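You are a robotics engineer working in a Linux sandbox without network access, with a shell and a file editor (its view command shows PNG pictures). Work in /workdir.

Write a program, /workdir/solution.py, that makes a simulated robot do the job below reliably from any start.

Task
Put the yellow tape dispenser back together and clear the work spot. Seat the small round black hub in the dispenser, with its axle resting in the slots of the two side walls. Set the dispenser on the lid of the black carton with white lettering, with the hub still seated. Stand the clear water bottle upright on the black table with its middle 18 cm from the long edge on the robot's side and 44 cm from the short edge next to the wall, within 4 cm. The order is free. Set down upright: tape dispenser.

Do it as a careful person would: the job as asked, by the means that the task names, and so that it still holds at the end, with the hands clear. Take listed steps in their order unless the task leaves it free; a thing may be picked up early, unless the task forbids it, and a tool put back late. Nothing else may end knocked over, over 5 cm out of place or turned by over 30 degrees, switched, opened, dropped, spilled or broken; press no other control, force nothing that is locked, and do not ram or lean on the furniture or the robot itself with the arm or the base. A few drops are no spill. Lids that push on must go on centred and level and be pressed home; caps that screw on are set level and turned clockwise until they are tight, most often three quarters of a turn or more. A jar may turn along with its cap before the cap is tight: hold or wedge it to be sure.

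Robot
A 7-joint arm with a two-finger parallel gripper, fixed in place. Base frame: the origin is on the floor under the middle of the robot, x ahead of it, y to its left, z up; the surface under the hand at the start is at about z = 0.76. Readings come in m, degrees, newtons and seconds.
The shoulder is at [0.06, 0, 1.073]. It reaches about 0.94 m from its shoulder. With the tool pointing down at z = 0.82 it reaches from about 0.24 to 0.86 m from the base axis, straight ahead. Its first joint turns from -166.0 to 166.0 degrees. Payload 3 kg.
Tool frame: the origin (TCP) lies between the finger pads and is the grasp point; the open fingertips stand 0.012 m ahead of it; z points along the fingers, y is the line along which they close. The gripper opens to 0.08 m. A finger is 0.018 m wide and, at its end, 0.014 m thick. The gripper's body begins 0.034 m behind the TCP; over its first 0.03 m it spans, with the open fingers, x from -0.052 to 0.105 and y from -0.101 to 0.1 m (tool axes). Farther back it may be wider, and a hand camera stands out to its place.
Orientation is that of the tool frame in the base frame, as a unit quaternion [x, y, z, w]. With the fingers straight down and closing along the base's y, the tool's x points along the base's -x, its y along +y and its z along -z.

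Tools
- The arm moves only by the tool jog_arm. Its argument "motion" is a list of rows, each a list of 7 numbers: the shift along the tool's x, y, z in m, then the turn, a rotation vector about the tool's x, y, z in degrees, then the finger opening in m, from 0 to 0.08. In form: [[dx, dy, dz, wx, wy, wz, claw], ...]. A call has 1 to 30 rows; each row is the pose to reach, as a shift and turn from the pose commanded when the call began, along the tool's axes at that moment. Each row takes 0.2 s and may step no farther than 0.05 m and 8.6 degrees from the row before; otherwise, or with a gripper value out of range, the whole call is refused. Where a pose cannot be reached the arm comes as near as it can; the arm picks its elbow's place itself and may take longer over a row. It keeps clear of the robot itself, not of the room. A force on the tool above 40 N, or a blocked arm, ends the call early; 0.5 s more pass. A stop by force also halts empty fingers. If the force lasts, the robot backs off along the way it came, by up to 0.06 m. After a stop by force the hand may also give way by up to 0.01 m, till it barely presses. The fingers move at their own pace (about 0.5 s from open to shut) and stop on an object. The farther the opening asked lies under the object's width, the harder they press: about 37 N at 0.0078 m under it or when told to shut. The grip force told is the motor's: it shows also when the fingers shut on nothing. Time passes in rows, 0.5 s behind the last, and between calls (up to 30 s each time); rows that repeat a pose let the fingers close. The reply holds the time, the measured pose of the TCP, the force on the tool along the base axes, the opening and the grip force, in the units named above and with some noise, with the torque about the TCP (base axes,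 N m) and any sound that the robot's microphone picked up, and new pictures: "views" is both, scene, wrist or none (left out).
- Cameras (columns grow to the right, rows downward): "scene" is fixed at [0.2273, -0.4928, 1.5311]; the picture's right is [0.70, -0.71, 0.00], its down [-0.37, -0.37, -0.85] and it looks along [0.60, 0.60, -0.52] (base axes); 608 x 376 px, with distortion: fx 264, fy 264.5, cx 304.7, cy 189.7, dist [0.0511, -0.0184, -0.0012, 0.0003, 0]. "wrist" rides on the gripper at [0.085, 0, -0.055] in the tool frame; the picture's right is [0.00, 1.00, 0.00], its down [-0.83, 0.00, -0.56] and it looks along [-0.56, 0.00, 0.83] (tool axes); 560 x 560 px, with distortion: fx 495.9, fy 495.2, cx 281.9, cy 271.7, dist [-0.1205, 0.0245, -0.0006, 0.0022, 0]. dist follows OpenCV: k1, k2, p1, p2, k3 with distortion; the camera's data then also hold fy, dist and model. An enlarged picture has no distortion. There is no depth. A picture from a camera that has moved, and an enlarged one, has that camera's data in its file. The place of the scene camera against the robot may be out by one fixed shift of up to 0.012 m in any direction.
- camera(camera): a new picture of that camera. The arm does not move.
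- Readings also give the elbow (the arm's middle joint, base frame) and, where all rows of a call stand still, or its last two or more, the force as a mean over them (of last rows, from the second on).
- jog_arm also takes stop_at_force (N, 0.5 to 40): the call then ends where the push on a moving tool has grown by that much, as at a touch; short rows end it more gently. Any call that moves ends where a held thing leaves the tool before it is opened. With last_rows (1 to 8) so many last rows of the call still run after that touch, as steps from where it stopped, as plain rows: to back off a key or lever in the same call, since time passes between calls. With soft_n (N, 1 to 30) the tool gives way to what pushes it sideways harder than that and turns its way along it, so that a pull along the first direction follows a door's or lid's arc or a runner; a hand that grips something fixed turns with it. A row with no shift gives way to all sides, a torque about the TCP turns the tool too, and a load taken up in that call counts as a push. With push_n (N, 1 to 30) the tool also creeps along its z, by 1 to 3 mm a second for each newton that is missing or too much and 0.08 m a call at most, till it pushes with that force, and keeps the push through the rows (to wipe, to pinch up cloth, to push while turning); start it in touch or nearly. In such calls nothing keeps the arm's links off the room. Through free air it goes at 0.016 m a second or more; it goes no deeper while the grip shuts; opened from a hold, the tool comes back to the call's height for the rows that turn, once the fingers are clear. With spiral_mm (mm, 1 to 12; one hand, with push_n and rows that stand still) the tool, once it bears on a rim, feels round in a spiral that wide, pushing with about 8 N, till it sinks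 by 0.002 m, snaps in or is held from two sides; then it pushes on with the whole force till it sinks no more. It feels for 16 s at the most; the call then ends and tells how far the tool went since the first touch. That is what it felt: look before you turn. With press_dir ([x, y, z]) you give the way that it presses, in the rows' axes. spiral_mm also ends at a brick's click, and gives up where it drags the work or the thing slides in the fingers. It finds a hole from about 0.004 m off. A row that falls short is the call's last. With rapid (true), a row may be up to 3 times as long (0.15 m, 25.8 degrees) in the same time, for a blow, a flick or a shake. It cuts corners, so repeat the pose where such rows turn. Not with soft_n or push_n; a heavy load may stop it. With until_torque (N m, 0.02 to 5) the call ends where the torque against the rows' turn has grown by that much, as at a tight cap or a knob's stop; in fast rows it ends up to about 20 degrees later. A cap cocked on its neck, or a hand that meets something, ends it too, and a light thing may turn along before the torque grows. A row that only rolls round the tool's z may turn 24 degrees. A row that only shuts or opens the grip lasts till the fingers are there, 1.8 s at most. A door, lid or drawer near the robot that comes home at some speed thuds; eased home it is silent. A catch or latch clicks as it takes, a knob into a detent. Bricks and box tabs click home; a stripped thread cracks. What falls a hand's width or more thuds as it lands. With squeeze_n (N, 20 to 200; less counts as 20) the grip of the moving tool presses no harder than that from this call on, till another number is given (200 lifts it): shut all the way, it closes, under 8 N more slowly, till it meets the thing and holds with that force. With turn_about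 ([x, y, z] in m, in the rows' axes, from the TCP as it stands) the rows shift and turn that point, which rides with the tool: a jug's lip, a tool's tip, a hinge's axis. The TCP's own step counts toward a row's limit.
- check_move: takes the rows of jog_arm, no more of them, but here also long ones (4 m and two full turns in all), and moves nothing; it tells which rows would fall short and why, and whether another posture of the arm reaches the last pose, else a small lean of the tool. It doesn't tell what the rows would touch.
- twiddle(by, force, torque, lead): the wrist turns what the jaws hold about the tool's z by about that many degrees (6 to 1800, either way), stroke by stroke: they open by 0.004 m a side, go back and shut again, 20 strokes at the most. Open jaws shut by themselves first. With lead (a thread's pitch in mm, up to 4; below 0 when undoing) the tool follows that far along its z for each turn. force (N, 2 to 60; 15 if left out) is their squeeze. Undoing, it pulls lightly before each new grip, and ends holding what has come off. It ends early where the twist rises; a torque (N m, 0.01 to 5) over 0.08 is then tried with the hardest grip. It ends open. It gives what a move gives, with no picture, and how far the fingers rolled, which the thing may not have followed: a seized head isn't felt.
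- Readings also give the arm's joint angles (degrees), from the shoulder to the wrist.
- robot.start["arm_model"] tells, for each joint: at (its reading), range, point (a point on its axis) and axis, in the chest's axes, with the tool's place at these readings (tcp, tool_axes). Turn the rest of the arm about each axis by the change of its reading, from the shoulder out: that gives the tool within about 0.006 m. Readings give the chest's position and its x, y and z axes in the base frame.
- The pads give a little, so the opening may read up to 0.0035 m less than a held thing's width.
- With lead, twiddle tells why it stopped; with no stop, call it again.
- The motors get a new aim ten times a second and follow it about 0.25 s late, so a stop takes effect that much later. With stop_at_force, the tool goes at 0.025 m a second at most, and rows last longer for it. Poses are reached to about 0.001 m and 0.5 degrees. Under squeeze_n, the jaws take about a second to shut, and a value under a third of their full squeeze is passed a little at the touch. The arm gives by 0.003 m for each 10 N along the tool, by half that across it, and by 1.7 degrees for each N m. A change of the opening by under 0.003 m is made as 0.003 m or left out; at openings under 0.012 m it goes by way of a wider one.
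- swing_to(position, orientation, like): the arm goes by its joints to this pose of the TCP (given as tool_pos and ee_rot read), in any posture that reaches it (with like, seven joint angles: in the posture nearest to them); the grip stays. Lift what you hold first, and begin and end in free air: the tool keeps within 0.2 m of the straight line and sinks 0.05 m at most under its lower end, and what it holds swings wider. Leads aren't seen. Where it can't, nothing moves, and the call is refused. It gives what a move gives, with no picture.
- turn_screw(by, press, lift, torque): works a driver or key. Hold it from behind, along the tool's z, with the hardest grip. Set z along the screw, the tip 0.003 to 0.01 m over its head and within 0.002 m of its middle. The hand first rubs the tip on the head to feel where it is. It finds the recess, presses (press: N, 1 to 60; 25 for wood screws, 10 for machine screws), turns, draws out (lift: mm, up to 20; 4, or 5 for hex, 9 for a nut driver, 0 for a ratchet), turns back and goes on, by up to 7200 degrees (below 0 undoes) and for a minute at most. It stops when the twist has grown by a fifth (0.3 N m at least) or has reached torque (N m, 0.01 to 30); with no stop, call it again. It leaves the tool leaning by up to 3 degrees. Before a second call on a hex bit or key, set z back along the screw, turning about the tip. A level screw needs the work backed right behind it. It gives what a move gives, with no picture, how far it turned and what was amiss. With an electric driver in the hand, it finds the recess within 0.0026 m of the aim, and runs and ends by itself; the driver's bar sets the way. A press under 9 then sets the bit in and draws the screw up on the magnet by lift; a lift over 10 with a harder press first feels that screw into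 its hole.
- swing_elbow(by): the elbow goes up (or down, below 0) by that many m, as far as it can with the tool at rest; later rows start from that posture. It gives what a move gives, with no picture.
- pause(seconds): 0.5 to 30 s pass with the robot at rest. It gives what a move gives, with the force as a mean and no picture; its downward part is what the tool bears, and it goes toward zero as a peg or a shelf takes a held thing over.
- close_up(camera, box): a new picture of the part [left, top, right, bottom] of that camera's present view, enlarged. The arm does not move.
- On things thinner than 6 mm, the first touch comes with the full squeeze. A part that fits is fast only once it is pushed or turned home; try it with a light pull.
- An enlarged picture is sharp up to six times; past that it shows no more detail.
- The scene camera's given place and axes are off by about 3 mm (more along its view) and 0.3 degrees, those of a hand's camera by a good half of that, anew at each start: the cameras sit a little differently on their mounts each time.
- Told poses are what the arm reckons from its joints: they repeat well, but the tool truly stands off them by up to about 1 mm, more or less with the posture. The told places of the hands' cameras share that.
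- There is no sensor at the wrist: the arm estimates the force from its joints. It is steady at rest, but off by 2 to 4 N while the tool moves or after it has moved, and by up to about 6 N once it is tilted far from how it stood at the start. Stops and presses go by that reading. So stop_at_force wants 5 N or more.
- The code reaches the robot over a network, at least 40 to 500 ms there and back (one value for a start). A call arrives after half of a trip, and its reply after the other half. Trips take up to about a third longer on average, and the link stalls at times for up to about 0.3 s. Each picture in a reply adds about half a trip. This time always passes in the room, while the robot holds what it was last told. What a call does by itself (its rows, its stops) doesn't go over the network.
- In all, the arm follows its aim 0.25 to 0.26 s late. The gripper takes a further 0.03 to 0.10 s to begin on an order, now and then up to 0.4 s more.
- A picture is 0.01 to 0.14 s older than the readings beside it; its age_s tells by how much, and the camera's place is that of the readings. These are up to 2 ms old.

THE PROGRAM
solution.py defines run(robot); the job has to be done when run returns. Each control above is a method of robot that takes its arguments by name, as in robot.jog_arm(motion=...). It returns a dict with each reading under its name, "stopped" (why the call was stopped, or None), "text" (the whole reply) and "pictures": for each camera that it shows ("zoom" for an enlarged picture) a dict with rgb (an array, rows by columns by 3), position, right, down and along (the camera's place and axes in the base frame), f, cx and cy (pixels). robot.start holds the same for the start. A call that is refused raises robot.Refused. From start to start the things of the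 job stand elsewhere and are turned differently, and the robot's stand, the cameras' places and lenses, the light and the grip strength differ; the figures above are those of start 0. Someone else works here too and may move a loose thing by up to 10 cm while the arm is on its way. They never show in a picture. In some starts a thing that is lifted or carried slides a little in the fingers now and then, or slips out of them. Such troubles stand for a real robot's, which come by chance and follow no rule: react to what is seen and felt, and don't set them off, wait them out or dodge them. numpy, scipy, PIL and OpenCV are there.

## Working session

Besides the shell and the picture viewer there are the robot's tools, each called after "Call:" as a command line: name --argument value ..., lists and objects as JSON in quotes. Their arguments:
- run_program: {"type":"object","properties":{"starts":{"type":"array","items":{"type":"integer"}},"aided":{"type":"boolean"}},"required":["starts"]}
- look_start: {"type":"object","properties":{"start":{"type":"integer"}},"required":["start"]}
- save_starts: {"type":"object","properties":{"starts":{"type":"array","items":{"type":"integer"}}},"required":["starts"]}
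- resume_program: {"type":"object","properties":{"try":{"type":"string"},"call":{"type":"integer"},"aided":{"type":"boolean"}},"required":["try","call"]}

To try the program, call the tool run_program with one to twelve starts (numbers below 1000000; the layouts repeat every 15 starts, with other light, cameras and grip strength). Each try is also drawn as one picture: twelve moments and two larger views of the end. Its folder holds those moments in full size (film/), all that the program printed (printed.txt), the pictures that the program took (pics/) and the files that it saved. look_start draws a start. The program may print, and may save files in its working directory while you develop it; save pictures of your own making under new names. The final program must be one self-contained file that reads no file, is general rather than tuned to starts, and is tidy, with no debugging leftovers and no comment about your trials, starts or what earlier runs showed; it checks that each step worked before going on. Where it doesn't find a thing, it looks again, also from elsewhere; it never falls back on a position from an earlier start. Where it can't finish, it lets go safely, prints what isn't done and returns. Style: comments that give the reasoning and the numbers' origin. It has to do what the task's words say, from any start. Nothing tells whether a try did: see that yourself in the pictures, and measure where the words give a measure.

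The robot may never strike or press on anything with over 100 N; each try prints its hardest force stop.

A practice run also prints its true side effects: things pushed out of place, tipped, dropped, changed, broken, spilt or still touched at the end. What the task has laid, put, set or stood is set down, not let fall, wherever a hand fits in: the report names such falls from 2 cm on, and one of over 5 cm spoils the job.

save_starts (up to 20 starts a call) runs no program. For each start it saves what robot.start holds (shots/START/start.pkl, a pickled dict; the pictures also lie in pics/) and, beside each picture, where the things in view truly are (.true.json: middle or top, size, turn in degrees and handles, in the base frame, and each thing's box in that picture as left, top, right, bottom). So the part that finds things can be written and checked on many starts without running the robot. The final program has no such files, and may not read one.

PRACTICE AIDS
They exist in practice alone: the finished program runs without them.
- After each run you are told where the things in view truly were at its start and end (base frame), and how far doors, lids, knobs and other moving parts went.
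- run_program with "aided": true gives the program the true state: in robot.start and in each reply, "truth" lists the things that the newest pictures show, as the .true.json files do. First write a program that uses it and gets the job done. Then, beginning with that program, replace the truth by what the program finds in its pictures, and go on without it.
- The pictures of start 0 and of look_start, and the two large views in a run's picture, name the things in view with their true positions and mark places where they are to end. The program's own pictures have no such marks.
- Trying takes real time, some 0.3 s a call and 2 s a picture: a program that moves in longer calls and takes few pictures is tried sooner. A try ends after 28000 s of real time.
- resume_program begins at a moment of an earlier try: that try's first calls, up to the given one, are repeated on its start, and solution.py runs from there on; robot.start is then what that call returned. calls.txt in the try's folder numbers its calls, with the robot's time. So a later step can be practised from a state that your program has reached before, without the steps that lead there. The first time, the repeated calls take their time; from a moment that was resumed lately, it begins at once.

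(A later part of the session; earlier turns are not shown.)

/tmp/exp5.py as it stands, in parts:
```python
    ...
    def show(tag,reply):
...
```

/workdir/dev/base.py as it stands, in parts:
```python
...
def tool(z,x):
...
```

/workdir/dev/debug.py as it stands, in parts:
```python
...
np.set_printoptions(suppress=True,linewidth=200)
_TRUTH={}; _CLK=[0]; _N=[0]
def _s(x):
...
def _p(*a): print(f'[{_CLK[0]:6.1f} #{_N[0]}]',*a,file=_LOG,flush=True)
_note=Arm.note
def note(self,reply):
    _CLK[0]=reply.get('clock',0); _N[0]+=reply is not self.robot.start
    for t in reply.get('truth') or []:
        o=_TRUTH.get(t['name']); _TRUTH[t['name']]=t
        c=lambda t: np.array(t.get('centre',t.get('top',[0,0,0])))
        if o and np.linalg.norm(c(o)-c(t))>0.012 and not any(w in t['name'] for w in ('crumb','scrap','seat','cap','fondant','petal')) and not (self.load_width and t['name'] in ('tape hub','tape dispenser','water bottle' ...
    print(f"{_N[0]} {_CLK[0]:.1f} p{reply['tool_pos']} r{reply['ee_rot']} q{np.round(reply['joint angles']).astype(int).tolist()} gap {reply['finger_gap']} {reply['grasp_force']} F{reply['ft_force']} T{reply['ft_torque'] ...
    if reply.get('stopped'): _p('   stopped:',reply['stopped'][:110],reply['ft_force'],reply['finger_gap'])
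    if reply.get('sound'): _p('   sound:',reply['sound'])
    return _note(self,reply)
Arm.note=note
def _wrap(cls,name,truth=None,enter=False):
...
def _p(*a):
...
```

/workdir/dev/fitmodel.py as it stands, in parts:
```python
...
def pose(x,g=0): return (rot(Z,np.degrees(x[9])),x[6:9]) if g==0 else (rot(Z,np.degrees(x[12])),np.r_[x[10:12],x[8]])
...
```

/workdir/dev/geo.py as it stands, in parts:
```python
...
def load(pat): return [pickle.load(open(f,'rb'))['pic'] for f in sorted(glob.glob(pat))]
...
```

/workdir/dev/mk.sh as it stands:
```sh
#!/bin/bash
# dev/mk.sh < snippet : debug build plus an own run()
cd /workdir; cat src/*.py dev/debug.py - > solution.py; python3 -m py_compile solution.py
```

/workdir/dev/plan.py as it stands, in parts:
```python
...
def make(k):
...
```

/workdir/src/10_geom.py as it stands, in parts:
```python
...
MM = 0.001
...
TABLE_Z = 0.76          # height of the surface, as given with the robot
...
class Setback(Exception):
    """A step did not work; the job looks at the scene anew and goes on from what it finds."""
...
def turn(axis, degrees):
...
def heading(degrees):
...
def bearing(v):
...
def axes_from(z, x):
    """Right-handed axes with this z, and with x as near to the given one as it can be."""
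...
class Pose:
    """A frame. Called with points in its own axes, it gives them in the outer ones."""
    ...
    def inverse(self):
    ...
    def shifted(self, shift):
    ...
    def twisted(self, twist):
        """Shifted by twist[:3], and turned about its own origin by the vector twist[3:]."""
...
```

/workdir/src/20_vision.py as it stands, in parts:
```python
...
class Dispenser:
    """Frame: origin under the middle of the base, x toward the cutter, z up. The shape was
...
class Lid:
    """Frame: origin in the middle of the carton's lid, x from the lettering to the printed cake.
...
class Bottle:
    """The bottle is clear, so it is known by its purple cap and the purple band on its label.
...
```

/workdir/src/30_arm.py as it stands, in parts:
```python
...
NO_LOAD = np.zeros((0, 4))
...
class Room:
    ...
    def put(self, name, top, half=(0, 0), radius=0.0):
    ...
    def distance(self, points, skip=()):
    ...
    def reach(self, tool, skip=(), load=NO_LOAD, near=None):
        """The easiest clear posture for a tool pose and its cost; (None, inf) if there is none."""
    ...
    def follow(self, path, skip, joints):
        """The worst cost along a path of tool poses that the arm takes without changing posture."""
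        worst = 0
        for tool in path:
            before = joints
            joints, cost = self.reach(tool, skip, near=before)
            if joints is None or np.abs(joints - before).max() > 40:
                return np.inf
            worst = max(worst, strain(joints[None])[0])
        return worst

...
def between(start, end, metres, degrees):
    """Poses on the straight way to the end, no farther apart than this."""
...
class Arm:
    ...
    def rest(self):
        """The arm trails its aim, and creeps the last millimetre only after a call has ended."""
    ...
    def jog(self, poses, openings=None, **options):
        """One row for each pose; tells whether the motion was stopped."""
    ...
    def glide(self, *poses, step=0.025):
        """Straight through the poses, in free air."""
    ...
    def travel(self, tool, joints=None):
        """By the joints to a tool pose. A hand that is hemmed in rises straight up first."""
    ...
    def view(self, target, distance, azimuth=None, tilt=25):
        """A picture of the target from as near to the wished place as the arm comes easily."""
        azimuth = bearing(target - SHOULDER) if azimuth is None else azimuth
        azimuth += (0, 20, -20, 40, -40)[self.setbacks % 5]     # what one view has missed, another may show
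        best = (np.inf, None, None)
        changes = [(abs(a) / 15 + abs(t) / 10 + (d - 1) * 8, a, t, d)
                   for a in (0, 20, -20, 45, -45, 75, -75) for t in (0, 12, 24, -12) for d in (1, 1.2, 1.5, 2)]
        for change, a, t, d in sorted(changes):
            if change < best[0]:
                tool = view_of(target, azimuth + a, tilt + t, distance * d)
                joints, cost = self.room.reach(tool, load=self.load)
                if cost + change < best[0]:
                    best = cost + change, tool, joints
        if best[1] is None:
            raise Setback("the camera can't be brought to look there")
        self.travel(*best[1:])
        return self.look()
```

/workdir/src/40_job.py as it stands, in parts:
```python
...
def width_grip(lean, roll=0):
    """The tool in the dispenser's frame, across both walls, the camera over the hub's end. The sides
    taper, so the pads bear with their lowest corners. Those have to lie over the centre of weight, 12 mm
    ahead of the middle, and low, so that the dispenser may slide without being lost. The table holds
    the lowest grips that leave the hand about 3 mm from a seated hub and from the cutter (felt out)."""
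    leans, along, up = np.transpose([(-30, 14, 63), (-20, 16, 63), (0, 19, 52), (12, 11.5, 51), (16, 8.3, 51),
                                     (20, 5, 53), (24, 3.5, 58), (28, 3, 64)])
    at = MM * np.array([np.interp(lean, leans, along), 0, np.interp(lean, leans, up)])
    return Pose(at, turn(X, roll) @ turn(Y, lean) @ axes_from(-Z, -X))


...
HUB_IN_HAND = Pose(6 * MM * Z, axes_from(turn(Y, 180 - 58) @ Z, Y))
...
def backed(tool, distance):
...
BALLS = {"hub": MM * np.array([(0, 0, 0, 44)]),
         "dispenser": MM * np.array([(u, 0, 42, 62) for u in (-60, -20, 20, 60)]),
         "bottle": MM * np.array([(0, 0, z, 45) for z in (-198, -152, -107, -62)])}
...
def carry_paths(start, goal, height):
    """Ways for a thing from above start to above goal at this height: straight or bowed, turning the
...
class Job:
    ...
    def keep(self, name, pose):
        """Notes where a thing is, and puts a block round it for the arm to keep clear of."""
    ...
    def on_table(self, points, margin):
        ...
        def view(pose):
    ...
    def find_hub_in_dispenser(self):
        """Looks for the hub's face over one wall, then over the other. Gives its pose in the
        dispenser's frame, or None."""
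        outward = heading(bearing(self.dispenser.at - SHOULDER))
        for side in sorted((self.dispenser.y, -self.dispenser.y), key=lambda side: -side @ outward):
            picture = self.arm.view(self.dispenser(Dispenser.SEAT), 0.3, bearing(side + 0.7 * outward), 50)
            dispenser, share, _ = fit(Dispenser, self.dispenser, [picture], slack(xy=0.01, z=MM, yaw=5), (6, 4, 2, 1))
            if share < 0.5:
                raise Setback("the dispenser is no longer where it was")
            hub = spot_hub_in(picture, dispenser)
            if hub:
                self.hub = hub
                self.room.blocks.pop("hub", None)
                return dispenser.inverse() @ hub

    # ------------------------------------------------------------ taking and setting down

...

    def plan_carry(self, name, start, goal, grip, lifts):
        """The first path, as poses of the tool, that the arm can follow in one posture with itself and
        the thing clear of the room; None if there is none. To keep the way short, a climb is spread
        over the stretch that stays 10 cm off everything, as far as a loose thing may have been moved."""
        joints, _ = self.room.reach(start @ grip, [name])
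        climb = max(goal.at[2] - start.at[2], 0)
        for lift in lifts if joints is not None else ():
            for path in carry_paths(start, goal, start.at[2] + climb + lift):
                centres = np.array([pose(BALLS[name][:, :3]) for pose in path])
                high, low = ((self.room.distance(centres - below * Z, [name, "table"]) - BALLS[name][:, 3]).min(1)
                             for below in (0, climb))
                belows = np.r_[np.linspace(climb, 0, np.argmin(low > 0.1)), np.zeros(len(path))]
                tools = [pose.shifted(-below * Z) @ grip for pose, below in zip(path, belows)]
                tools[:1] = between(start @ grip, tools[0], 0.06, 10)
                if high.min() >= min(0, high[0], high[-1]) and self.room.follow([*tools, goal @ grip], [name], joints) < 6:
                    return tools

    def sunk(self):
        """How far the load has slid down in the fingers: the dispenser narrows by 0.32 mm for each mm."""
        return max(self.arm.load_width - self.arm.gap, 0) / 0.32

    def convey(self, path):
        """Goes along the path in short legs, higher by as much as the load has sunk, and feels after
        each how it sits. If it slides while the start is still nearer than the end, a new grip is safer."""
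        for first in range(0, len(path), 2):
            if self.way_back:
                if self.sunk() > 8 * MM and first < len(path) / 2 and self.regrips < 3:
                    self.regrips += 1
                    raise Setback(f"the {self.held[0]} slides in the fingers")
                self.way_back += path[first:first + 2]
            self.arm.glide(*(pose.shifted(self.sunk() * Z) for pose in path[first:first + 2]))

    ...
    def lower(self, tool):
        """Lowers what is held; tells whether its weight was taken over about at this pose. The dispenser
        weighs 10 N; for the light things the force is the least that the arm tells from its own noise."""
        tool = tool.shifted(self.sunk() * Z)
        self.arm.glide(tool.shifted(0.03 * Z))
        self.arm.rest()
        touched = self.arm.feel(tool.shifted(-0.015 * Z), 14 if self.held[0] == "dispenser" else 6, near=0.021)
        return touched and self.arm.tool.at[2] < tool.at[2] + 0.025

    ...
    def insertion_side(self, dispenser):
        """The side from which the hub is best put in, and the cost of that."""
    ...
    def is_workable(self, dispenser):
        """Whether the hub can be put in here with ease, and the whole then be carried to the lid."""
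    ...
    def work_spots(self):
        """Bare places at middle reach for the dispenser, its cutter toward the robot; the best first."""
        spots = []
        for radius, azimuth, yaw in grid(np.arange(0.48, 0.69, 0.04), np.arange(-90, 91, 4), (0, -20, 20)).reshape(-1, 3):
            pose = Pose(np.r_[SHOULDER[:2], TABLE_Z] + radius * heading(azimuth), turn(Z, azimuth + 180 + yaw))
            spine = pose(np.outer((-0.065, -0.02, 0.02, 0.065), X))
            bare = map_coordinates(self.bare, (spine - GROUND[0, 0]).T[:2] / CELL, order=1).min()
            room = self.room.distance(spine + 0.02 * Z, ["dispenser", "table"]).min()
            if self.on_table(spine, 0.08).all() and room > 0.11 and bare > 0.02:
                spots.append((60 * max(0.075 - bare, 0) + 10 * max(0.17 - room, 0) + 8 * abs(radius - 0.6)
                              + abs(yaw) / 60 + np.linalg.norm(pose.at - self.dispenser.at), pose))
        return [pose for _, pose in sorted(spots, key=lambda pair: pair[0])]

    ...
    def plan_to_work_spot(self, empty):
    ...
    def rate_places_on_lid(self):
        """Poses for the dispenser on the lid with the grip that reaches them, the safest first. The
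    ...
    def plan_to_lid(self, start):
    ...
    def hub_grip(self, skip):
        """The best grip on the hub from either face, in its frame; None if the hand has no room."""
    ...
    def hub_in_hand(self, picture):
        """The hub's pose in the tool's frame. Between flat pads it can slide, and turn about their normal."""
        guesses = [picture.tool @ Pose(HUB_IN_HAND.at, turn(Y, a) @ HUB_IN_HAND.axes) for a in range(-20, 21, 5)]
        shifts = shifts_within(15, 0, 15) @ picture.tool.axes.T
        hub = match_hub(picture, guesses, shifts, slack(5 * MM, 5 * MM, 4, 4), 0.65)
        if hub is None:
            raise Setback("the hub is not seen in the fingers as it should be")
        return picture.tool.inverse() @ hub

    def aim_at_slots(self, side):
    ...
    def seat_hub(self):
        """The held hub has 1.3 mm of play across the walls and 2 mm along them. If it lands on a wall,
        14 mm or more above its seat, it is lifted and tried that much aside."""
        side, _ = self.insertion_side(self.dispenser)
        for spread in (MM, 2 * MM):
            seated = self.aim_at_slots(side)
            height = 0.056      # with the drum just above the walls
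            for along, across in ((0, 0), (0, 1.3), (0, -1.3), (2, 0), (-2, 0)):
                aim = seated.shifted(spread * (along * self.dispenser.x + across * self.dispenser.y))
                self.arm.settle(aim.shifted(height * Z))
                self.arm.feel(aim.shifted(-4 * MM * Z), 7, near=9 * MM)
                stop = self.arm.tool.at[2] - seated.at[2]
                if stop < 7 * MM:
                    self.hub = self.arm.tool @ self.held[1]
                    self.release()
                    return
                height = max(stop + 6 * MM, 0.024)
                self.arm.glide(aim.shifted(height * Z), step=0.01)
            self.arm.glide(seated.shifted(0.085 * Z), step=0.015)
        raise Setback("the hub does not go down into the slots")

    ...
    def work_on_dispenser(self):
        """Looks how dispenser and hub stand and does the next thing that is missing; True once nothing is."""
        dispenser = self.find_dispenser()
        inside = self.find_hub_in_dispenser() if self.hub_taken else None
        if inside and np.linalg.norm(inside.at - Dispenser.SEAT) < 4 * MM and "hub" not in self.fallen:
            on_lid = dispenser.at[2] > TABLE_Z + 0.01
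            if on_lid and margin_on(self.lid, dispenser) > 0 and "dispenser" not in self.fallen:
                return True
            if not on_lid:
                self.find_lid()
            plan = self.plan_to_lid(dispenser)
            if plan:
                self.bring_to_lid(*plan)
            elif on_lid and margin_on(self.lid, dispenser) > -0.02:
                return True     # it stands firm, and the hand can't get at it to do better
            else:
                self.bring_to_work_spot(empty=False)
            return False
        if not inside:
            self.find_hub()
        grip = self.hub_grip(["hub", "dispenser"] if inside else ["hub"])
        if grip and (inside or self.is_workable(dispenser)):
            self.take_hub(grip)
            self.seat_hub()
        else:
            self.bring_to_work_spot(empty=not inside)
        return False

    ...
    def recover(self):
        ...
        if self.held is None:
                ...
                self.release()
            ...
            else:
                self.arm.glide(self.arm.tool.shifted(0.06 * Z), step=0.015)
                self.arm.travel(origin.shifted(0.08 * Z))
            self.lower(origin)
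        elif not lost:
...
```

```bash
cd /workdir; python3 - <<'E'
s=open('src/30_arm.py').read()
s=s.replace('''            joints, cost = self.reach(tool, skip, near=before)
            if joints is None or np.abs(joints - before).max() > 40:
                return np.inf
''','''            joints, _ = self.reach(tool, skip, near=before)
            if joints is not None and abs(joints[1]) < 6:
                # With the upper arm upright, joints 1 and 3 share an axis and only their sum counts.
                joints = joints + (joints[2] - before[2]) * np.array([1, 0, -1, 0, 0, 0, 0])
            if joints is None or np.abs(joints - before).max() > 40:
                return np.inf
''')
open('src/30_arm.py','w').write(s)
s=open('src/40_job.py').read()
a=s.index('    def plan_carry('); b=s.index('    def sunk(')
s=s[:a]+'''    def plan_carry(self, name, start, goal, grip, lifts):
        """The first path, as poses of the tool, that the arm can follow in one posture with itself and
        the thing clear of the room; None if there is none. To keep the way short, a climb is spread, if
        it can be, over the stretch that stays 10 cm off everything: so far a loose thing may have been moved."""
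        joints, _ = self.room.reach(start @ grip, [name])
        if joints is None:
            return None
        climb = max(goal.at[2] - start.at[2], 0)
        for path in (path for lift in lifts for path in carry_paths(start, goal, start.at[2] + climb + lift)):
            centres = np.array([pose(BALLS[name][:, :3]) for pose in path])
            high, low = ((self.room.distance(centres - below * Z, [name, "table"]) - BALLS[name][:, 3]).min(1)
                         for below in (0, climb))
            if high.min() < min(0, high[0], high[-1]):
                continue
            for stretch in sorted({np.argmin(low > 0.1), 0}, reverse=True):
                belows = np.r_[np.linspace(climb, 0, stretch), np.zeros(len(path))]
                tools = [pose.shifted(-below * Z) @ grip for pose, below in zip(path, belows)]
                tools[:1] = between(start @ grip, tools[0], 0.06, 10)
                if self.room.follow([*tools, goal @ grip], [name], joints) < 6:
                    return tools
        return None

'''+s[b:]
s=s.replace('''        """Bare places at middle reach for the dispenser, its cutter toward the robot; the best first."""''','''        """Other bare places at middle reach for the dispenser, its cutter toward the robot; the best first."""''')
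s=s.replace('''            if self.on_table(spine, 0.08).all() and room > 0.11 and bare > 0.02:
                spots.append((60 * max(0.075 - bare, 0) + 10 * max(0.17 - room, 0) + 8 * abs(radius - 0.6)
                              + abs(yaw) / 60 + np.linalg.norm(pose.at - self.dispenser.at), pose))''','''            way = np.linalg.norm(pose.at - self.dispenser.at)
            if self.on_table(spine, 0.08).all() and room > 0.11 and bare > 0.02 and way > 0.03:
                spots.append((60 * max(0.075 - bare, 0) + 10 * max(0.17 - room, 0) + 8 * abs(radius - 0.6)
                              + abs(yaw) / 60 + way, pose))''')
open('src/40_job.py','w').write(s)
E
cd dev; cat > t9.py <<'E'
from plan import *
np.set_printoptions(suppress=True,linewidth=200)
rng=np.random.default_rng(0)
for k in range(15):
    t=time.time(); j=make(k); j.lid=j.lid.twisted(np.r_[rng.normal(0,0.002,3),0,0,rng.normal(0,0.005)]); j.room.put('carton',j.lid,half=Lid.HALF); j.places_on_lid=j.rate_places_on_lid()
    d0=j.dispenser
    if not j.is_workable(d0): d0=j.plan_to_work_spot(True)[-1]
    ok=ok2=0; hub=j.hub
    for n in range(12):
        d=j.keep('dispenser',d0.twisted(np.r_[rng.normal(0,0.002,2),0,0,0,rng.normal(0,0.015)])); j.keep('hub',hub)
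        ok+=bool(j.hub_grip(['hub']) and j.is_workable(d)); j.room.blocks.pop('hub'); ok2+=j.plan_to_lid(d) is not None
    print(k,show(d0),ok,ok2,round(j.insertion_side(d0)[1],2),round(time.time()-t),flush=True)
E
OMP_NUM_THREADS=1 python3 t9.py
```

```text
0 ([0.795, -0.095, 0.76], np.float64(81.0), np.float64(0.0)) 12 12 0.9 3
1 ([0.5574, -0.3355, 0.76], np.float64(146.0), np.float64(0.0)) 12 12 0.17 3
2 ([0.5328, -0.3694, 0.76], np.float64(142.0), np.float64(0.0)) 12 12 0.17 3
3 ([0.1847, -0.5869, 0.76], np.float64(102.0), np.float64(0.0)) 12 12 0.17 3
4 ([0.5993, -0.263, 0.76], np.float64(154.0), np.float64(0.0)) 12 12 0.17 3
5 ([0.876, 0.024, 0.76], np.float64(-106.0), np.float64(0.0)) 8 8 0.12 3
6 ([0.5328, -0.3694, 0.76], np.float64(142.0), np.float64(0.0)) 12 12 0.17 3
7 ([0.6163, -0.2248, 0.76], np.float64(158.0), np.float64(0.0)) 12 12 0.17 28
8 ([0.5574, -0.3355, 0.76], np.float64(146.0), np.float64(0.0)) 12 12 0.17 3
9 ([0.5328, -0.3694, 0.76], np.float64(142.0), np.float64(0.0)) 12 12 0.17 3
10 ([0.5574, -0.3355, 0.76], np.float64(146.0), np.float64(0.0)) 12 12 0.17 4
11 ([0.1847, -0.5869, 0.76], np.float64(102.0), np.float64(0.0)) 12 12 0.17 6
12 ([0.5993, -0.263, 0.76], np.float64(154.0), np.float64(0.0)) 12 12 0.17 3
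13 ([0.6163, -0.2248, 0.76], np.float64(158.0), np.float64(0.0)) 12 12 0.17 4
14 ([0.6163, -0.2248, 0.76], np.float64(158.0), np.float64(0.0)) 12 12 0.17 3
```

```bash
cd /workdir; sed -n 18,112p runs/040_start67/log.txt | cut -c1-190
```

```text
[ 126.9 #76]   feel True  | q[ -48   29   26  123  -31   23 -156] gap 0.0133 F[ 3.6 -0.7 -6.9] z 0.8394
[ 132.3 #79]   bring_to_work_spot None  
[ 139.0 #82]   find_dispenser [ 615.5 -225.4  760.3] az157.8 zt0.0@-169 | true [0.617, -0.225, 0.811] -112.0 0  shares[0.97, 0.97, 0.67, 0.61]
[ 143.1 #84]   find_hub [614.5 -15.1 781.1] az-0.6 zt13.3@29 | true [0.615, -0.015, 0.781] 120.0 13  shares[0.91, 0.91, 0.91]
[ 143.1 #84] > take_hub
[ 164.5 #99]   feel False  | q[  10   31   -3  128 -109   44  -38] gap 0.0794 F[1.  0.6 3. ] z 0.7853 shares[0.92, 0.95]
[ 164.5 #99]   approach [614.7 -15.1 781.2] az-0.6 zt12.9@31  
[ 167.9 #101]   clasp None  | q[  10   31   -3  128 -108   44  -39] gap 0.0737 F[ 2.8 -0.2  3.1] z 0.7854
[ 170.1 #102]   take_hub None  
[ 170.1 #102] > seat_hub
[ 176.7 #106]   hub_in_hand [-4.6  0.2  8.5] az90.0 zt121.0@-0   shares[0.97, 0.97, 0.97]
[ 176.7 #106]   refit Dispenser [ 615.4 -225.9  760.3] az157.8 zt0.0@-28 shares[0.91]
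[ 179.8 #108]   hub_in_hand [-4.2  0.2  8.4] az89.9 zt120.8@-0   shares[0.98, 0.98, 0.83]
[ 179.8 #108]   refit Dispenser [ 615.1 -226.5  760.2] az157.5 zt0.0@-34 shares[1.0]
[ 179.8 #108]   aim_at_slots [ 643.9 -244.9  837.6] az-112.4 zt149.2@68 | true [0.617, -0.225, 0.811] -112.0 0  shares[0.93]
[ 189.0 #113]    stopped: stopped in row 19: the force on the tool changed by as much as was asked; the commanded pose now lies on the r [2.6, -1.9, 1.0] 0.0737
[ 191.4 #115]    stopped: stopped in row 3: the force on the tool changed by as much as was asked; the commanded pose now lies on the ro [1.3, -2.1, 1.5] 0.0737
[ 192.6 #116]   feel True  | q[ -38   36   10  104   33   50 -120] gap 0.0737 F[ 0.6 -2.7  2.1] z 0.8471
[ 203.0 #125]    stopped: stopped in row 8: the force on the tool changed by as much as was asked; the commanded pose now lies on the ro [3.5, -0.6, 1.9] 0.0737
[ 205.5 #127]    stopped: stopped in row 3: the force on the tool changed by as much as was asked; the commanded pose now lies on the ro [4.3, -0.2, 2.5] 0.0737
[ 207.9 #129]    stopped: stopped in row 3: the force on the tool changed by as much as was asked; the commanded pose now lies on the ro [4.1, -0.1, 2.3] 0.0737
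[ 209.1 #130]   feel True  | q[ -38   36   10  104   33   50 -121] gap 0.0737 F[ 5.2 -0.2  2.6] z 0.8463
[ 219.1 #139]    stopped: stopped in row 6: the force on the tool changed by as much as was asked; the commanded pose now lies on the ro [4.7, -2.2, 1.0] 0.0737
[ 221.6 #141]    stopped: stopped in row 3: the force on the tool changed by as much as was asked; the commanded pose now lies on the ro [4.3, -2.1, 1.3] 0.0737
[ 222.8 #142]   feel True  | q[ -38   35   11  104   33   50 -121] gap 0.0737 F[ 4.8 -2.7  0.7] z 0.8526
[ 233.0 #151]    stopped: stopped in row 7: the force on the tool changed by as much as was asked; the commanded pose now lies on the ro [3.1, -2.7, -0.9] 0.0737
[ 235.6 #153]    stopped: stopped in row 3: the force on the tool changed by as much as was asked; the commanded pose now lies on the ro [5.1, -3.8, -0.4] 0.0737
[ 236.8 #154]   feel True  | q[ -39   35   11  104   33   50 -121] gap 0.0737 F[ 5.1 -3.7 -0.2] z 0.8471
[ 246.6 #163]    stopped: stopped in row 5: the force on the tool changed by as much as was asked; the commanded pose now lies on the ro [1.0, 0.2, 0.7] 0.0737
[ 249.1 #165]    stopped: stopped in row 3: the force on the tool changed by as much as was asked; the commanded pose now lies on the ro [1.3, 0.0, 0.5] 0.0737
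[ 250.3 #166]   feel True  | q[ -39   35   11  104   32   51 -120] gap 0.0737 F[-1.8  0.5  1.2] z 0.8524
[ 255.8 #170]   hub_in_hand [-4.4  0.4  8.6] az90.0 zt118.8@-0   shares[0.98, 0.98, 0.98]
[ 255.8 #170]   refit Dispenser [ 615.5 -226.5  760.3] az157.2 zt0.0@-22 shares[0.92]
[ 258.8 #172]   hub_in_hand [-4.4  0.   8.5] az90.2 zt119.0@0   shares[0.97, 0.97, 0.97]
[ 258.8 #172]   refit Dispenser [ 615.2 -226.8  760.3] az156.9 zt0.0@-25 shares[1.0]
[ 258.8 #172]   aim_at_slots [ 643.7 -245.9  838. ] az-112.7 zt151.0@67 | true [0.617, -0.226, 0.811] -113.0 0  shares[0.93]
[ 270.8 #180]    stopped: stopped in row 18: the force on the tool changed by as much as was asked; the commanded pose now lies on the r [2.4, 1.3, -0.7] 0.0737
[ 273.4 #182]    stopped: stopped in row 4: the force on the tool changed by as much as was asked; the commanded pose now lies on the ro [3.3, 1.4, 0.4] 0.0737
[ 275.9 #184]    stopped: stopped in row 3: the force on the tool changed by as much as was asked; the commanded pose now lies on the ro [3.2, 0.1, -0.5] 0.0737
[ 277.1 #185]   feel True  | q[ -38   35   10  104   31   49 -119] gap 0.0737 F[ 4.1  1.2 -0.3] z 0.8456
[ 286.6 #193]    stopped: stopped in row 8: the force on the tool changed by as much as was asked; the commanded pose now lies on the ro [2.3, 1.5, -1.7] 0.0737
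[ 289.1 #195]    stopped: stopped in row 3: the force on the tool changed by as much as was asked; the commanded pose now lies on the ro [3.3, 0.8, -1.3] 0.0737
[ 291.5 #197]    stopped: stopped in row 3: the force on the tool changed by as much as was asked; the commanded pose now lies on the ro [2.0, 0.2, -0.2] 0.0737
[ 292.7 #198]   feel True  | q[ -38   35   11  105   31   49 -119] gap 0.0737 F[ 4.4  0.1 -1.8] z 0.8463
[ 299.8 #204]    stopped: stopped in row 6: the force on the tool changed by as much as was asked; the commanded pose now lies on the ro [2.1, -3.8, 1.0] 0.0737
[ 302.4 #206]    stopped: stopped in row 3: the force on the tool changed by as much as was asked; the commanded pose now lies on the ro [2.8, -4.3, 0.9] 0.0737
[ 303.6 #207]   feel True  | q[ -38   34   11  105   30   49 -118] gap 0.0737 F[ 2.9 -5.3  1.4] z 0.8536
[ 308.3 #211]    stopped: stopped in row 6: the force on the tool changed by as much as was asked; the commanded pose now lies on the ro [1.2, -4.0, -0.2] 0.0737
[ 310.8 #213]    stopped: stopped in row 3: the force on the tool changed by as much as was asked; the commanded pose now lies on the ro [1.4, -3.7, -0.9] 0.0737
[ 312.0 #214]   feel True  | q[ -39   34   11  106   30   49 -119] gap 0.0737 F[ 1.5 -3.7 -1.6] z 0.8533
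[ 322.1 #223]    stopped: stopped in row 7: the force on the tool changed by as much as was asked; the commanded pose now lies on the ro [2.2, -1.7, -0.8] 0.0737
[ 324.4 #225]    stopped: stopped in row 2: the force on the tool changed by as much as was asked; the commanded pose now lies on the ro [-0.4, 0.5, 1.5] 0.0737
[ 325.6 #226]   feel True  | q[ -39   36   11  104   30   49 -119] gap 0.0737 F[0.  0.4 1.1] z 0.8481
[ 328.4 #228] !! SETBACK the hub does not go down into the slots
[ 328.4 #228] > recover
[ 341.0 #235]    stopped: stopped in row 11: the force on the tool changed by as much as was asked; the commanded pose now lies on the r [1.6, -0.6, 2.5] 0.0737
[ 342.2 #236]   feel True  | q[   4   30    3  129 -109   47  -40] gap 0.0737 F[ 2.3 -0.6  1.6] z 0.7903
[ 346.0 #239]   recover None  
[ 351.0 #242]   find_dispenser [ 616.7 -225.8  759.7] az157.5 zt0.0@-92 | true [0.617, -0.226, 0.811] -112.0 0  shares[0.97, 0.97, 0.21, 0.42, 0.07]
[ 361.4 #247]   find_hub_in_dispenser None | true [0.619, -0.019, 0.781] 103.0 13  shares[0.94, 0.0, 0.95, 0.33]
[ 365.2 #249]   find_hub [617.9 -19.6 781.1] az1.8 zt12.5@125 | true [0.619, -0.019, 0.781] 103.0 13  shares[0.96, 0.97, 0.97]
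[ 365.2 #249] > take_hub
[ 386.2 #265]   feel False  | q[-12  51   3  85  17  86  24] gap 0.0775 F[ 2.  -3.2 -1.3] z 0.7865 shares[0.94, 0.94]
[ 386.2 #265]   approach [618.2 -19.6 781.6] az1.9 zt13.1@127  
[ 389.5 #267]   clasp None  | q[-12  51   3  85  17  86  24] gap 0.0737 F[ 1.9 -3.2 -1.3] z 0.7865
[ 391.6 #268]   take_hub None  
[ 391.6 #268] > seat_hub
[ 399.0 #272]   hub_in_hand [-1.3  0.1  5.9] az90.1 zt121.8@0   shares[0.97, 0.97, 0.97]
[ 399.0 #272]   refit Dispenser [ 616.4 -226.3  760.2] az157.4 zt0.0@-61 shares[0.9]
[ 402.1 #274]   hub_in_hand [-1.4 -0.1  5.6] az90.2 zt122.0@0   shares[0.98, 0.98, 0.98]
[ 402.1 #274]   refit Dispenser [ 616.6 -226.3  760.2] az157.1 zt0.0@-61 shares[1.0]
[ 402.1 #274]   aim_at_slots [ 645.9 -242.2  836.9] az-112.4 zt148.0@68 | true [0.617, -0.226, 0.811] -112.0 0  shares[0.93]
[ 409.7 #277]    stopped: stopped in row 21: the force on the tool changed by as much as was asked; the commanded pose now lies on the r [4.0, -0.9, -1.1] 0.0737
[ 410.9 #278]   feel True  | q[ -39   37   11  104   34   49 -122] gap 0.0737 F[ 5.  -0.2 -0.4] z 0.8391
[ 414.8 #281]   seat_hub None  
[ 418.8 #283]   find_dispenser [ 616.2 -227.5  759.8] az156.5 zt0.0@-97 | true [0.617, -0.227, 0.811] -113.0 0  shares[0.98, 0.45, 0.97, 0.35, 0.09]
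[ 422.7 #285]   find_hub_in_dispenser [-32.3   1.4  75.5] az90.3 zt90.4@91 | true [0.647, -0.24, 0.833] 157.0 90  shares[0.85, 0.96]
[ 429.3 #288]   find_lid [ 768.1  595.9 1035.3] az-0.1 zt0.0@8 | true [0.769, 0.598, 1.034] 90.0 None  shares[0.09, 0.23, 0.98, 0.98, 0.98, 0.98]
[ 429.3 #288] > bring_to_lid
[ 438.4 #293]   refit Dispenser [ 614.8 -227.   760.4] az156.4 zt0.0@-73 shares[0.98]
[ 440.5 #295]   refit Dispenser [ 617.2 -228.   760.4] az156.4 zt0.0@-120 shares[1.0]
[ 452.4 #304]   feel False  | q[ -22   30   -2  131  -10   -4 -169] gap 0.0775 F[ 0.3 -1.6  0.9] z 0.8188
[ 452.4 #304]   approach [ 616.2 -227.5  760.4] az156.4 zt0.0@-120  
[ 455.7 #306]   clasp None  | q[ -21   30   -2  131  -10   -4 -169] gap 0.0654 F[-3.1 -0.9  4.1] z 0.8189
[ 457.0 #307]    sunk 29.7 z [ 0.613 -0.226  0.85 ]
[ 457.0 #307] !! SETBACK the dispenser slides in the fingers
[ 457.0 #307] > recover
[ 458.5 #308] !! SETBACK what was held has slipped out of the fingers
[ 458.5 #308] > recover
[ 461.1 #309]    (moved tape hub [ 0.647 -0.242  0.891] -> [ 0.647 -0.241  0.833] 156.0 90 )
[ 463.9 #311]   recover None  
[ 469.6 #314]   find_dispenser [ 615.9 -227.9  760.1] az156.3 zt0.0@-34 | true [0.617, -0.228, 0.811] -114.0 0  shares[0.96, 0.21, 0.96, 0.21, 0.08]
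[ 473.3 #316]   find_hub_in_dispenser [-33.4   1.4  75.3] az89.5 zt90.6@89 | true [0.647, -0.241, 0.833] 156.0 90  shares[0.83, 0.98]
[ 479.3 #319]   find_lid [ 768.5  596.2 1034.9] az-0.2 zt0.0@-29 | true [0.769, 0.598, 1.034] 90.0 None  shares[0.99, 0.99, 0.15, 0.02, 0.02, 0.02]
[ 479.3 #319] > bring_to_lid
```

```bash
cd /workdir; ls runs/034_start55 runs/040_start67; grep -il "someone" -r runs/*/*.txt | head; grep -h "moved" runs/0[2-4]*/log.txt | grep -v "tape \|water" | cut -c1-170 | head -20
```

```text
runs/034_start55:
calls.txt
film
film.png
log.txt
pics
printed.txt
solution.py
trace.txt

runs/040_start67:
calls.txt
film
film.png
log.txt
pics
printed.txt
solution.py
trace.txt
[ 871.3 #569]    (moved red bucket [0.406 0.403 0.888] -> [0.316 0.388 0.888] 96.0 0 )
[ 229.0 #9]    (moved birthday candle pack [0.617 0.108 0.769] -> [0.618 0.08  0.769] 103.0 0 )
```

```bash
cd /workdir; grep -n -B12 -A8 "moved red bucket" runs/034_start55/log.txt | cut -c1-200; grep -l "moved birthday" runs/*/log.txt; sed -n 562,572p runs/034_start55/trace.txt | cut -c1-200; sed -n 562,572p runs/034_start55/calls.txt
```

```text
104-[ 857.7 #564]   find_bottle [727.9 324.9 992. ] az0.0 zt0.0@-105 | true [0.735, 0.346, 0.88] 15.0 11  shares[0.85]
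105-[ 857.7 #564] !! SETBACK no way is found to carry the bottle
106-[ 857.7 #564] > recover
107-[ 857.7 #564]   recover None  
108-[ 862.7 #566]   find_bottle [727.6 325.1 991.9] az-0.0 zt0.0@89 | true [0.735, 0.346, 0.88] 15.0 11  shares[0.92]
109-[ 862.7 #566] !! SETBACK no way is found to carry the bottle
110-[ 862.7 #566] > recover
111-[ 862.7 #566]   recover None  
112-[ 868.2 #568]   find_bottle [728.2 324.8 991.9] az-0.0 zt0.0@-73 | true [0.735, 0.346, 0.88] 15.0 11  shares[0.88]
113-[ 868.2 #568] !! SETBACK no way is found to carry the bottle
114-[ 868.2 #568] > recover
115-[ 868.2 #568]   recover None  
116:[ 871.3 #569]    (moved red bucket [0.406 0.403 0.888] -> [0.316 0.388 0.888] 96.0 0 )
117-[ 929.6 #609] !! SETBACK the dispenser is not to be seen shares[0.12, 0.31, 0.45, 0.27, 0.25, 0.23]
118-[ 929.6 #609] > recover
119-[ 929.6 #609]   recover None  
120-[ 986.5 #649] !! SETBACK the dispenser is not to be seen shares[0.15, 0.36, 0.29, 0.44, 0.23, 0.22]
121-[ 986.5 #649] > recover
122-[ 986.5 #649]   recover None  
123-[1043.2 #689] !! SETBACK the dispenser is not to be seen shares[0.15, 0.31, 0.28, 0.3, 0.23, 0.22]
124-[1043.2 #689] > recover
runs/035_start55/log.txt
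561 852.2 p[0.6511, 0.2447, 1.2047] r[-0.392, 0.92, 0.009, 0.021] q[21, 13, 1, 82, 1, 82, -24] gap 0.0244 0.1 F[0.5, -0.3, -1.3] T[-0.04, 0.0, -0.14]
562 853.1 p[0.6509, 0.2449, 1.2047] r[-0.39, 0.921, 0.009, 0.021] q[21, 13, 1, 82, 1, 82, -24] gap 0.0244 0.0 F[0.4, -0.2, -1.4] T[-0.03, -0.01, -0.15]
563 856.8 p[0.617, 0.3139, 1.2046] r[-0.051, 0.998, -0.001, 0.024] q[29, 13, 1, 82, -2, 82, 24] gap 0.0244 0.1 F[1.9, 0.9, -3.9] T[-0.02, 0.06, -0.11]
564 857.7 p[0.6172, 0.3136, 1.2045] r[-0.052, 0.998, 0.0, 0.024] q[29, 13, 1, 82, -1, 82, 24] gap 0.0244 0.0 F[1.8, 0.9, -3.8] T[-0.02, 0.05, -0.12]
565 861.8 p[0.6825, 0.2237, 1.2048] r[-0.544, 0.838, 0.012, 0.02] q[16, 19, 3, 74, 1, 85, -46] gap 0.0244 0.0 F[0.1, -0.1, -1.4] T[0.01, -0.02, -0.08]
566 862.7 p[0.6824, 0.2239, 1.2048] r[-0.544, 0.839, 0.012, 0.02] q[16, 19, 3, 74, 1, 85, -46] gap 0.0244 0.1 F[0.3, 0.0, -1.4] T[0.02, -0.01, -0.09]
567 867.4 p[0.6191, 0.3523, 1.2049] r[0.12, 0.992, -0.005, 0.023] q[33, 19, 0, 74, -2, 85, 47] gap 0.0244 0.0 F[1.0, 0.6, -1.2] T[0.01, -0.14, -0.22]
568 868.2 p[0.6192, 0.3521, 1.205] r[0.124, 0.992, -0.005, 0.023] q[33, 19, 0, 74, -2, 85, 47] gap 0.0244 0.0 F[0.3, 0.7, -1.7] T[-0.05, -0.15, -0.13]
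569 871.3 p[0.3879, 0.4044, 1.2992] r[-0.238, 0.97, -0.035, -0.032] q[40, -1, 11, 84, -1, 102, 24] gap 0.0244 0.1 F[2.1, 0.9, -2.7] T[0.11, 0.34, 0.0]
570 872.9 p[0.183, 0.339, 1.3586] r[-0.57, 0.815, -0.061, -0.088] q[67, -20, 2, 94, 1, 118, -1] gap 0.0244 0.0 F[0.2, -0.6, -2.8] T[0.1, 0.14, 0.01]
571 873.8 p[0.1834, 0.3395, 1.3585] r[-0.571, 0.814, -0.062, -0.088] q[67, -20, 2, 94, 0, 118, -1] gap 0.0244 0.1 F[-0.3, -0.8, -2.7] T[0.06, 0.09, -0.08]
562 853.1 s jog_arm
563 856.8 s swing_to
564 857.7 s jog_arm
565 861.8 s swing_to
566 862.7 s jog_arm
567 867.4 s swing_to
568 868.2 s jog_arm
569 871.3 s swing_to
570 872.9 s swing_to
571 873.8 s jog_arm
572 875.7 s swing_to
```

```bash
cd /workdir; python3 - <<'E'
s=open('src/40_job.py').read()
def rep(a,b):
    global s
    assert s.count(a)==1,a
    s=s.replace(a,b)
rep('''        for side in sorted((self.dispenser.y, -self.dispenser.y), key=lambda side: -side @ outward):
            picture = self.arm.view(self.dispenser(Dispenser.SEAT), 0.3, bearing(side + 0.7 * outward), 50)
''','''        sides = sorted((self.dispenser.y, -self.dispenser.y), key=lambda side: -side @ outward)
        for slant, side in product((0.5, 0), sides):
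            picture = self.arm.view(self.dispenser(Dispenser.SEAT), 0.3, bearing(side + slant * outward), 50)
''')
rep('''                return dispenser.inverse() @ hub
''','''                return dispenser.inverse() @ hub
        return None
''')
rep('''                if self.sunk() > 8 * MM and first < len(path) / 2 and self.regrips < 3:
''','''                if self.sunk() > (8 if self.regrips < 3 else 20) * MM and first < len(path) / 2:
''')
rep('''        each how it sits. If it slides while the start is still nearer than the end, a new grip is safer."""''',
'''        each how it sits. If it slides while the start is still nearer than the end, a new grip is safer;
        where new grips have not helped, it goes on as long as a good part of the pads still bears."""''')
rep('''        self.arm.glide(tool.shifted(0.03 * Z))
        self.arm.rest()
''','''        self.arm.glide(tool.shifted(min(0.03, self.arm.tool.at[2] - tool.at[2]) * Z))
        self.arm.rest()
''')
rep('''            else:
                self.arm.glide(self.arm.tool.shifted(0.06 * Z), step=0.015)
''','''            elif name == "hub":     # it has come by the joints, and may hang between the walls
                self.arm.glide(self.arm.tool.shifted(0.06 * Z), step=0.015)
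''')
rep('''        return picture.tool.inverse() @ hub
''','''        held = picture.tool.inverse() @ hub
        # Farther off than this along the axle, a finger meets a wall before the axle is in the slots.
        if abs(held.at @ held.z - HUB_IN_HAND.at @ HUB_IN_HAND.z) > 6 * MM:
            raise Setback("the hub has slid too far in the fingers")
        return held
''')
rep('''        """The held hub has 1.3 mm of play across the walls and 2 mm along them. If it lands on a wall,
        14 mm or more above its seat, it is lifted and tried that much aside."""''','''        """The held hub has 1.3 mm of play across the walls and 2 mm along them. If it lands on a wall,
        14 mm or more above its seat, it is lifted and tried that much aside. Within 11.5 mm, the axle is
        inside the slots, even if a finger has met a wall."""''')
rep("if stop < 7 * MM:","if stop < 11.5 * MM:")
rep("np.linalg.norm(inside.at - Dispenser.SEAT) < 4 * MM","np.linalg.norm(inside.at - Dispenser.SEAT) < 6 * MM")
open('src/40_job.py','w').write(s)
s=open('src/30_arm.py').read()
rep("azimuth += (0, 20, -20, 40, -40)[self.setbacks % 5]     #","azimuth += (0, 20, -20)[self.setbacks % 3]      #")
open('src/30_arm.py','w').write(s)
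E
sed -n 1,12p runs/040_start64/log.txt | cut -c1-160; sed -n 12,70p runs/040_start64/log.txt | grep -n ">" | cut -c1-100; cat dev/drop.sh
```

```text
[   0.0 #0] > survey
[  33.5 #22]   find_lid [ 768.7  543.8 1032.1] az-0.1 zt0.0@134 | true [0.769, 0.548, 1.034] 90.0 None  shares[0.8, 0.88, 0.88, 0.85, 0.55, 0.11]
[  33.5 #22]   survey None  
[  33.5 #22] > calibrate
[  40.6 #25]   find_hub [611.2 -66.4 781. ] az-0.7 zt14.1@28 | true [0.615, -0.065, 0.781] 120.0 13  shares[0.91, 0.91, 0.91]
[  54.8 #33]   calibrate None   shares[0.94, 0.98, 0.95, 0.95, 0.94, 0.95]
[  62.2 #36]   find_dispenser [889.2 -68.5 759.4] az155.9 zt0.0@-74 | true [0.891, -0.069, 0.811] -114.0 0  shares[0.96, 0.96, 0.44, 0.3, 0.07]
[  66.2 #39]   find_hub [614.3 -64.3 781.2] az0.1 zt13.2@29 | true [0.615, -0.065, 0.781] 120.0 13  shares[0.94, 0.94, 0.95]
[  66.2 #39] > bring_to_work_spot
[  75.1 #44]   refit Dispenser [890.1 -69.6 759.6] az155.9 zt0.0@59 shares[0.95]
[  77.1 #46]   refit Dispenser [887.8 -68.1 759.7] az156.0 zt0.0@142 shares[1.0]
[  88.8 #55]   feel False  | q[  -4   66    0   54   -5   48 -157] gap 0.08 F[-0.2 -1.6  2.1] z 0.8110
9:[ 121.2 #74] > take_hub
14:[ 147.9 #94] > seat_hub
26:[ 184.1 #115] > bring_to_lid
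34:[ 234.6 #148]    (moved tape hub [0.792 0.474 1.112] -> [0.792 0.491 1.107] -1.0 90 )
35:[ 234.6 #148]    (moved tape dispenser [0.759 0.479 1.091] -> [0.759 0.49  1.085] -90.0 0 )
40:[ 248.8 #157] > move_bottle
#!/bin/bash
# dev/drop.sh du dv dz : from 022_start46 call 92, drop the hub at that offset from the seat, then recover
cd /workdir; dev/mk.sh <<EE
def run(robot):
    job=Job(robot); arm=job.arm; arm.opening=0
    arm.mount_error=np.r_[np.array([-0.64,0.18,-1.61])*MM,np.radians([0.08,0.37,0.08])]
    d=Pose([.5579,-.3365,.76],turn(Z,146)); job.keep('dispenser',d)
    arm.glide(arm.tool.shifted(MM*($1*d.x+$2*d.y+($3-85)*Z)))
    arm.rest(); arm.jog([arm.tool]*4,[0.08]*4); arm.rest(); arm.glide(arm.tool.shifted(0.1*Z))
    job.survey(); job.hub_taken=True; job.fallen.add('hub'); job.hub=Pose(d(Dispenser.SEAT))
    def work():
        f=job.find_lid
        def stop(): raise SystemExit
        job.find_lid=stop
        try: return job.work_on_dispenser()
        except SystemExit: return True
    print(job.persist(work,6))
EE
```

```bash
cd /workdir; python3 - <<'E'
s=open('dev/debug.py').read()
s=s.replace("    return _note(self,reply)\n","    if _N[0]>_CAP: raise SystemExit('call cap')\n    return _note(self,reply)\n").replace("_TRUTH={};","_CAP=650; _TRUTH={};")
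open('dev/debug.py','w').write(s)
E
cat > dev/inject.py <<'EE'
_DISP={0:(.795,-.095),1:(.843,.099),2:(.948,-.049),3:(.648,-.637),4:(.891,-.069),5:(.876,.024),6:(.873,.135),7:(.894,.193),8:(.85,.151),9:(.909,-.08),10:(.896,.192),11:(.521,-.618),12:(.898,-.059),13:(.843,.169),14:(.877,.022)}
def _layout(robot):
    c=[t for t in robot.start['truth'] if t['name']=='tape dispenser'][0]['centre']
    h=[t for t in robot.start['truth'] if t['name']=='tape hub'][0]['centre']
    k=min(_DISP,key=lambda k:np.linalg.norm(np.subtract(_DISP[k],c[:2])))
    return k
def hub_trouble(job,tilt,drop,shift=(0,0,0)):
    take=job.take_hub; done=[]
    def take_hub(grip):
        take(grip)
        if done: return
        done.append(1); arm=job.arm; at=job.way_back[0].at+shift
        if tilt is None: arm.glide(arm.tool.shifted((drop-0.08)*Z))
        else:
            best=None
            for az in range(0,360,20):
                axle=heading(az); hub=Pose(np.r_[at[:2],TABLE_Z+0.0375+drop],turn(np.cross(axle,Z),tilt)@axes_from(axle,np.cross(axle,Z)))
                tool=hub@Pose(HUB_IN_HAND.at,axes_from(HUB_IN_HAND.z,Y)).inverse(); c=job.room.reach(tool)[1]
                if best is None or c<best[0]: best=c,tool
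            arm.travel(best[1].shifted(0.08*Z)); arm.glide(best[1],step=0.01)
        arm.rest(); _p('INJECT hub',tilt,drop); arm.load,arm.load_width=NO_LOAD,None; arm.jog([arm.tool]*4,[0.08]*4); arm.rest()
        if drop<0.03: arm.glide(backed(arm.tool,0.07))
        raise Setback('injected')
    job.take_hub=take_hub
def bottle_trouble(job,tilt,az,share):
    convey=job.convey; done=[]
    def c(path):
        if done or job.held[0]!='bottle': return convey(path)
        done.append(1); arm=job.arm; convey(path[:max(1,int(len(path)*share))])
        cap=arm.tool@job.held[1]; foot=Pose(cap(-Bottle.TO_FOOT*Z))
        tool=foot.shifted(-0.015*Z*(tilt>0))@Pose(np.zeros(3),turn(np.cross(Z,heading(az)),tilt))@foot.inverse()@arm.tool
        arm.glide(tool); arm.rest(); _p('INJECT bottle',tilt,az); arm.load,arm.load_width=NO_LOAD,None; arm.jog([arm.tool]*4,[0.08]*4); arm.rest(); arm.glide(backed(arm.tool,0.07))
        raise Setback('injected')
    job.convey=c
def run(robot):
    job=Job(robot); k=_layout(robot); _p('layout',k)
    H={0:(0,0.002),1:(-25,0.004),2:(25,0.004),4:(None,0.06),6:(None,0.14),7:(0,0.05),8:(-15,0.03),9:(0,0.002)}
    B={0:(25,-90,1),1:(25,0,1),2:(25,-135,0.5),4:(0,0,0.5),6:(25,180,0.6),7:(25,-60,0.4),8:(25,45,0.9),9:(25,-100,0.1)}
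    hub_trouble(job,*H[k]); bottle_trouble(job,*B[k]); job.run()
EE
dev/mk.sh < dev/inject.py; python3 - <<'E'
import pickle,json
for k in (0,1,2,4,6,7,8,9):
    import glob
    fs=glob.glob(f'/workdir/shots/{k}/pics/*.true.json')
    names=set()
    for f in fs:
        d=json.load(open(f)); d=d if isinstance(d,list) else d.get('things',d)
        names|={t['name'] for t in d}
    print(k,'tape dispenser' in names,'tape hub' in names)
E
```

```text
0 True True
1 True True
2 True True
4 True True
6 True True
7 True True
8 True True
9 True True
```

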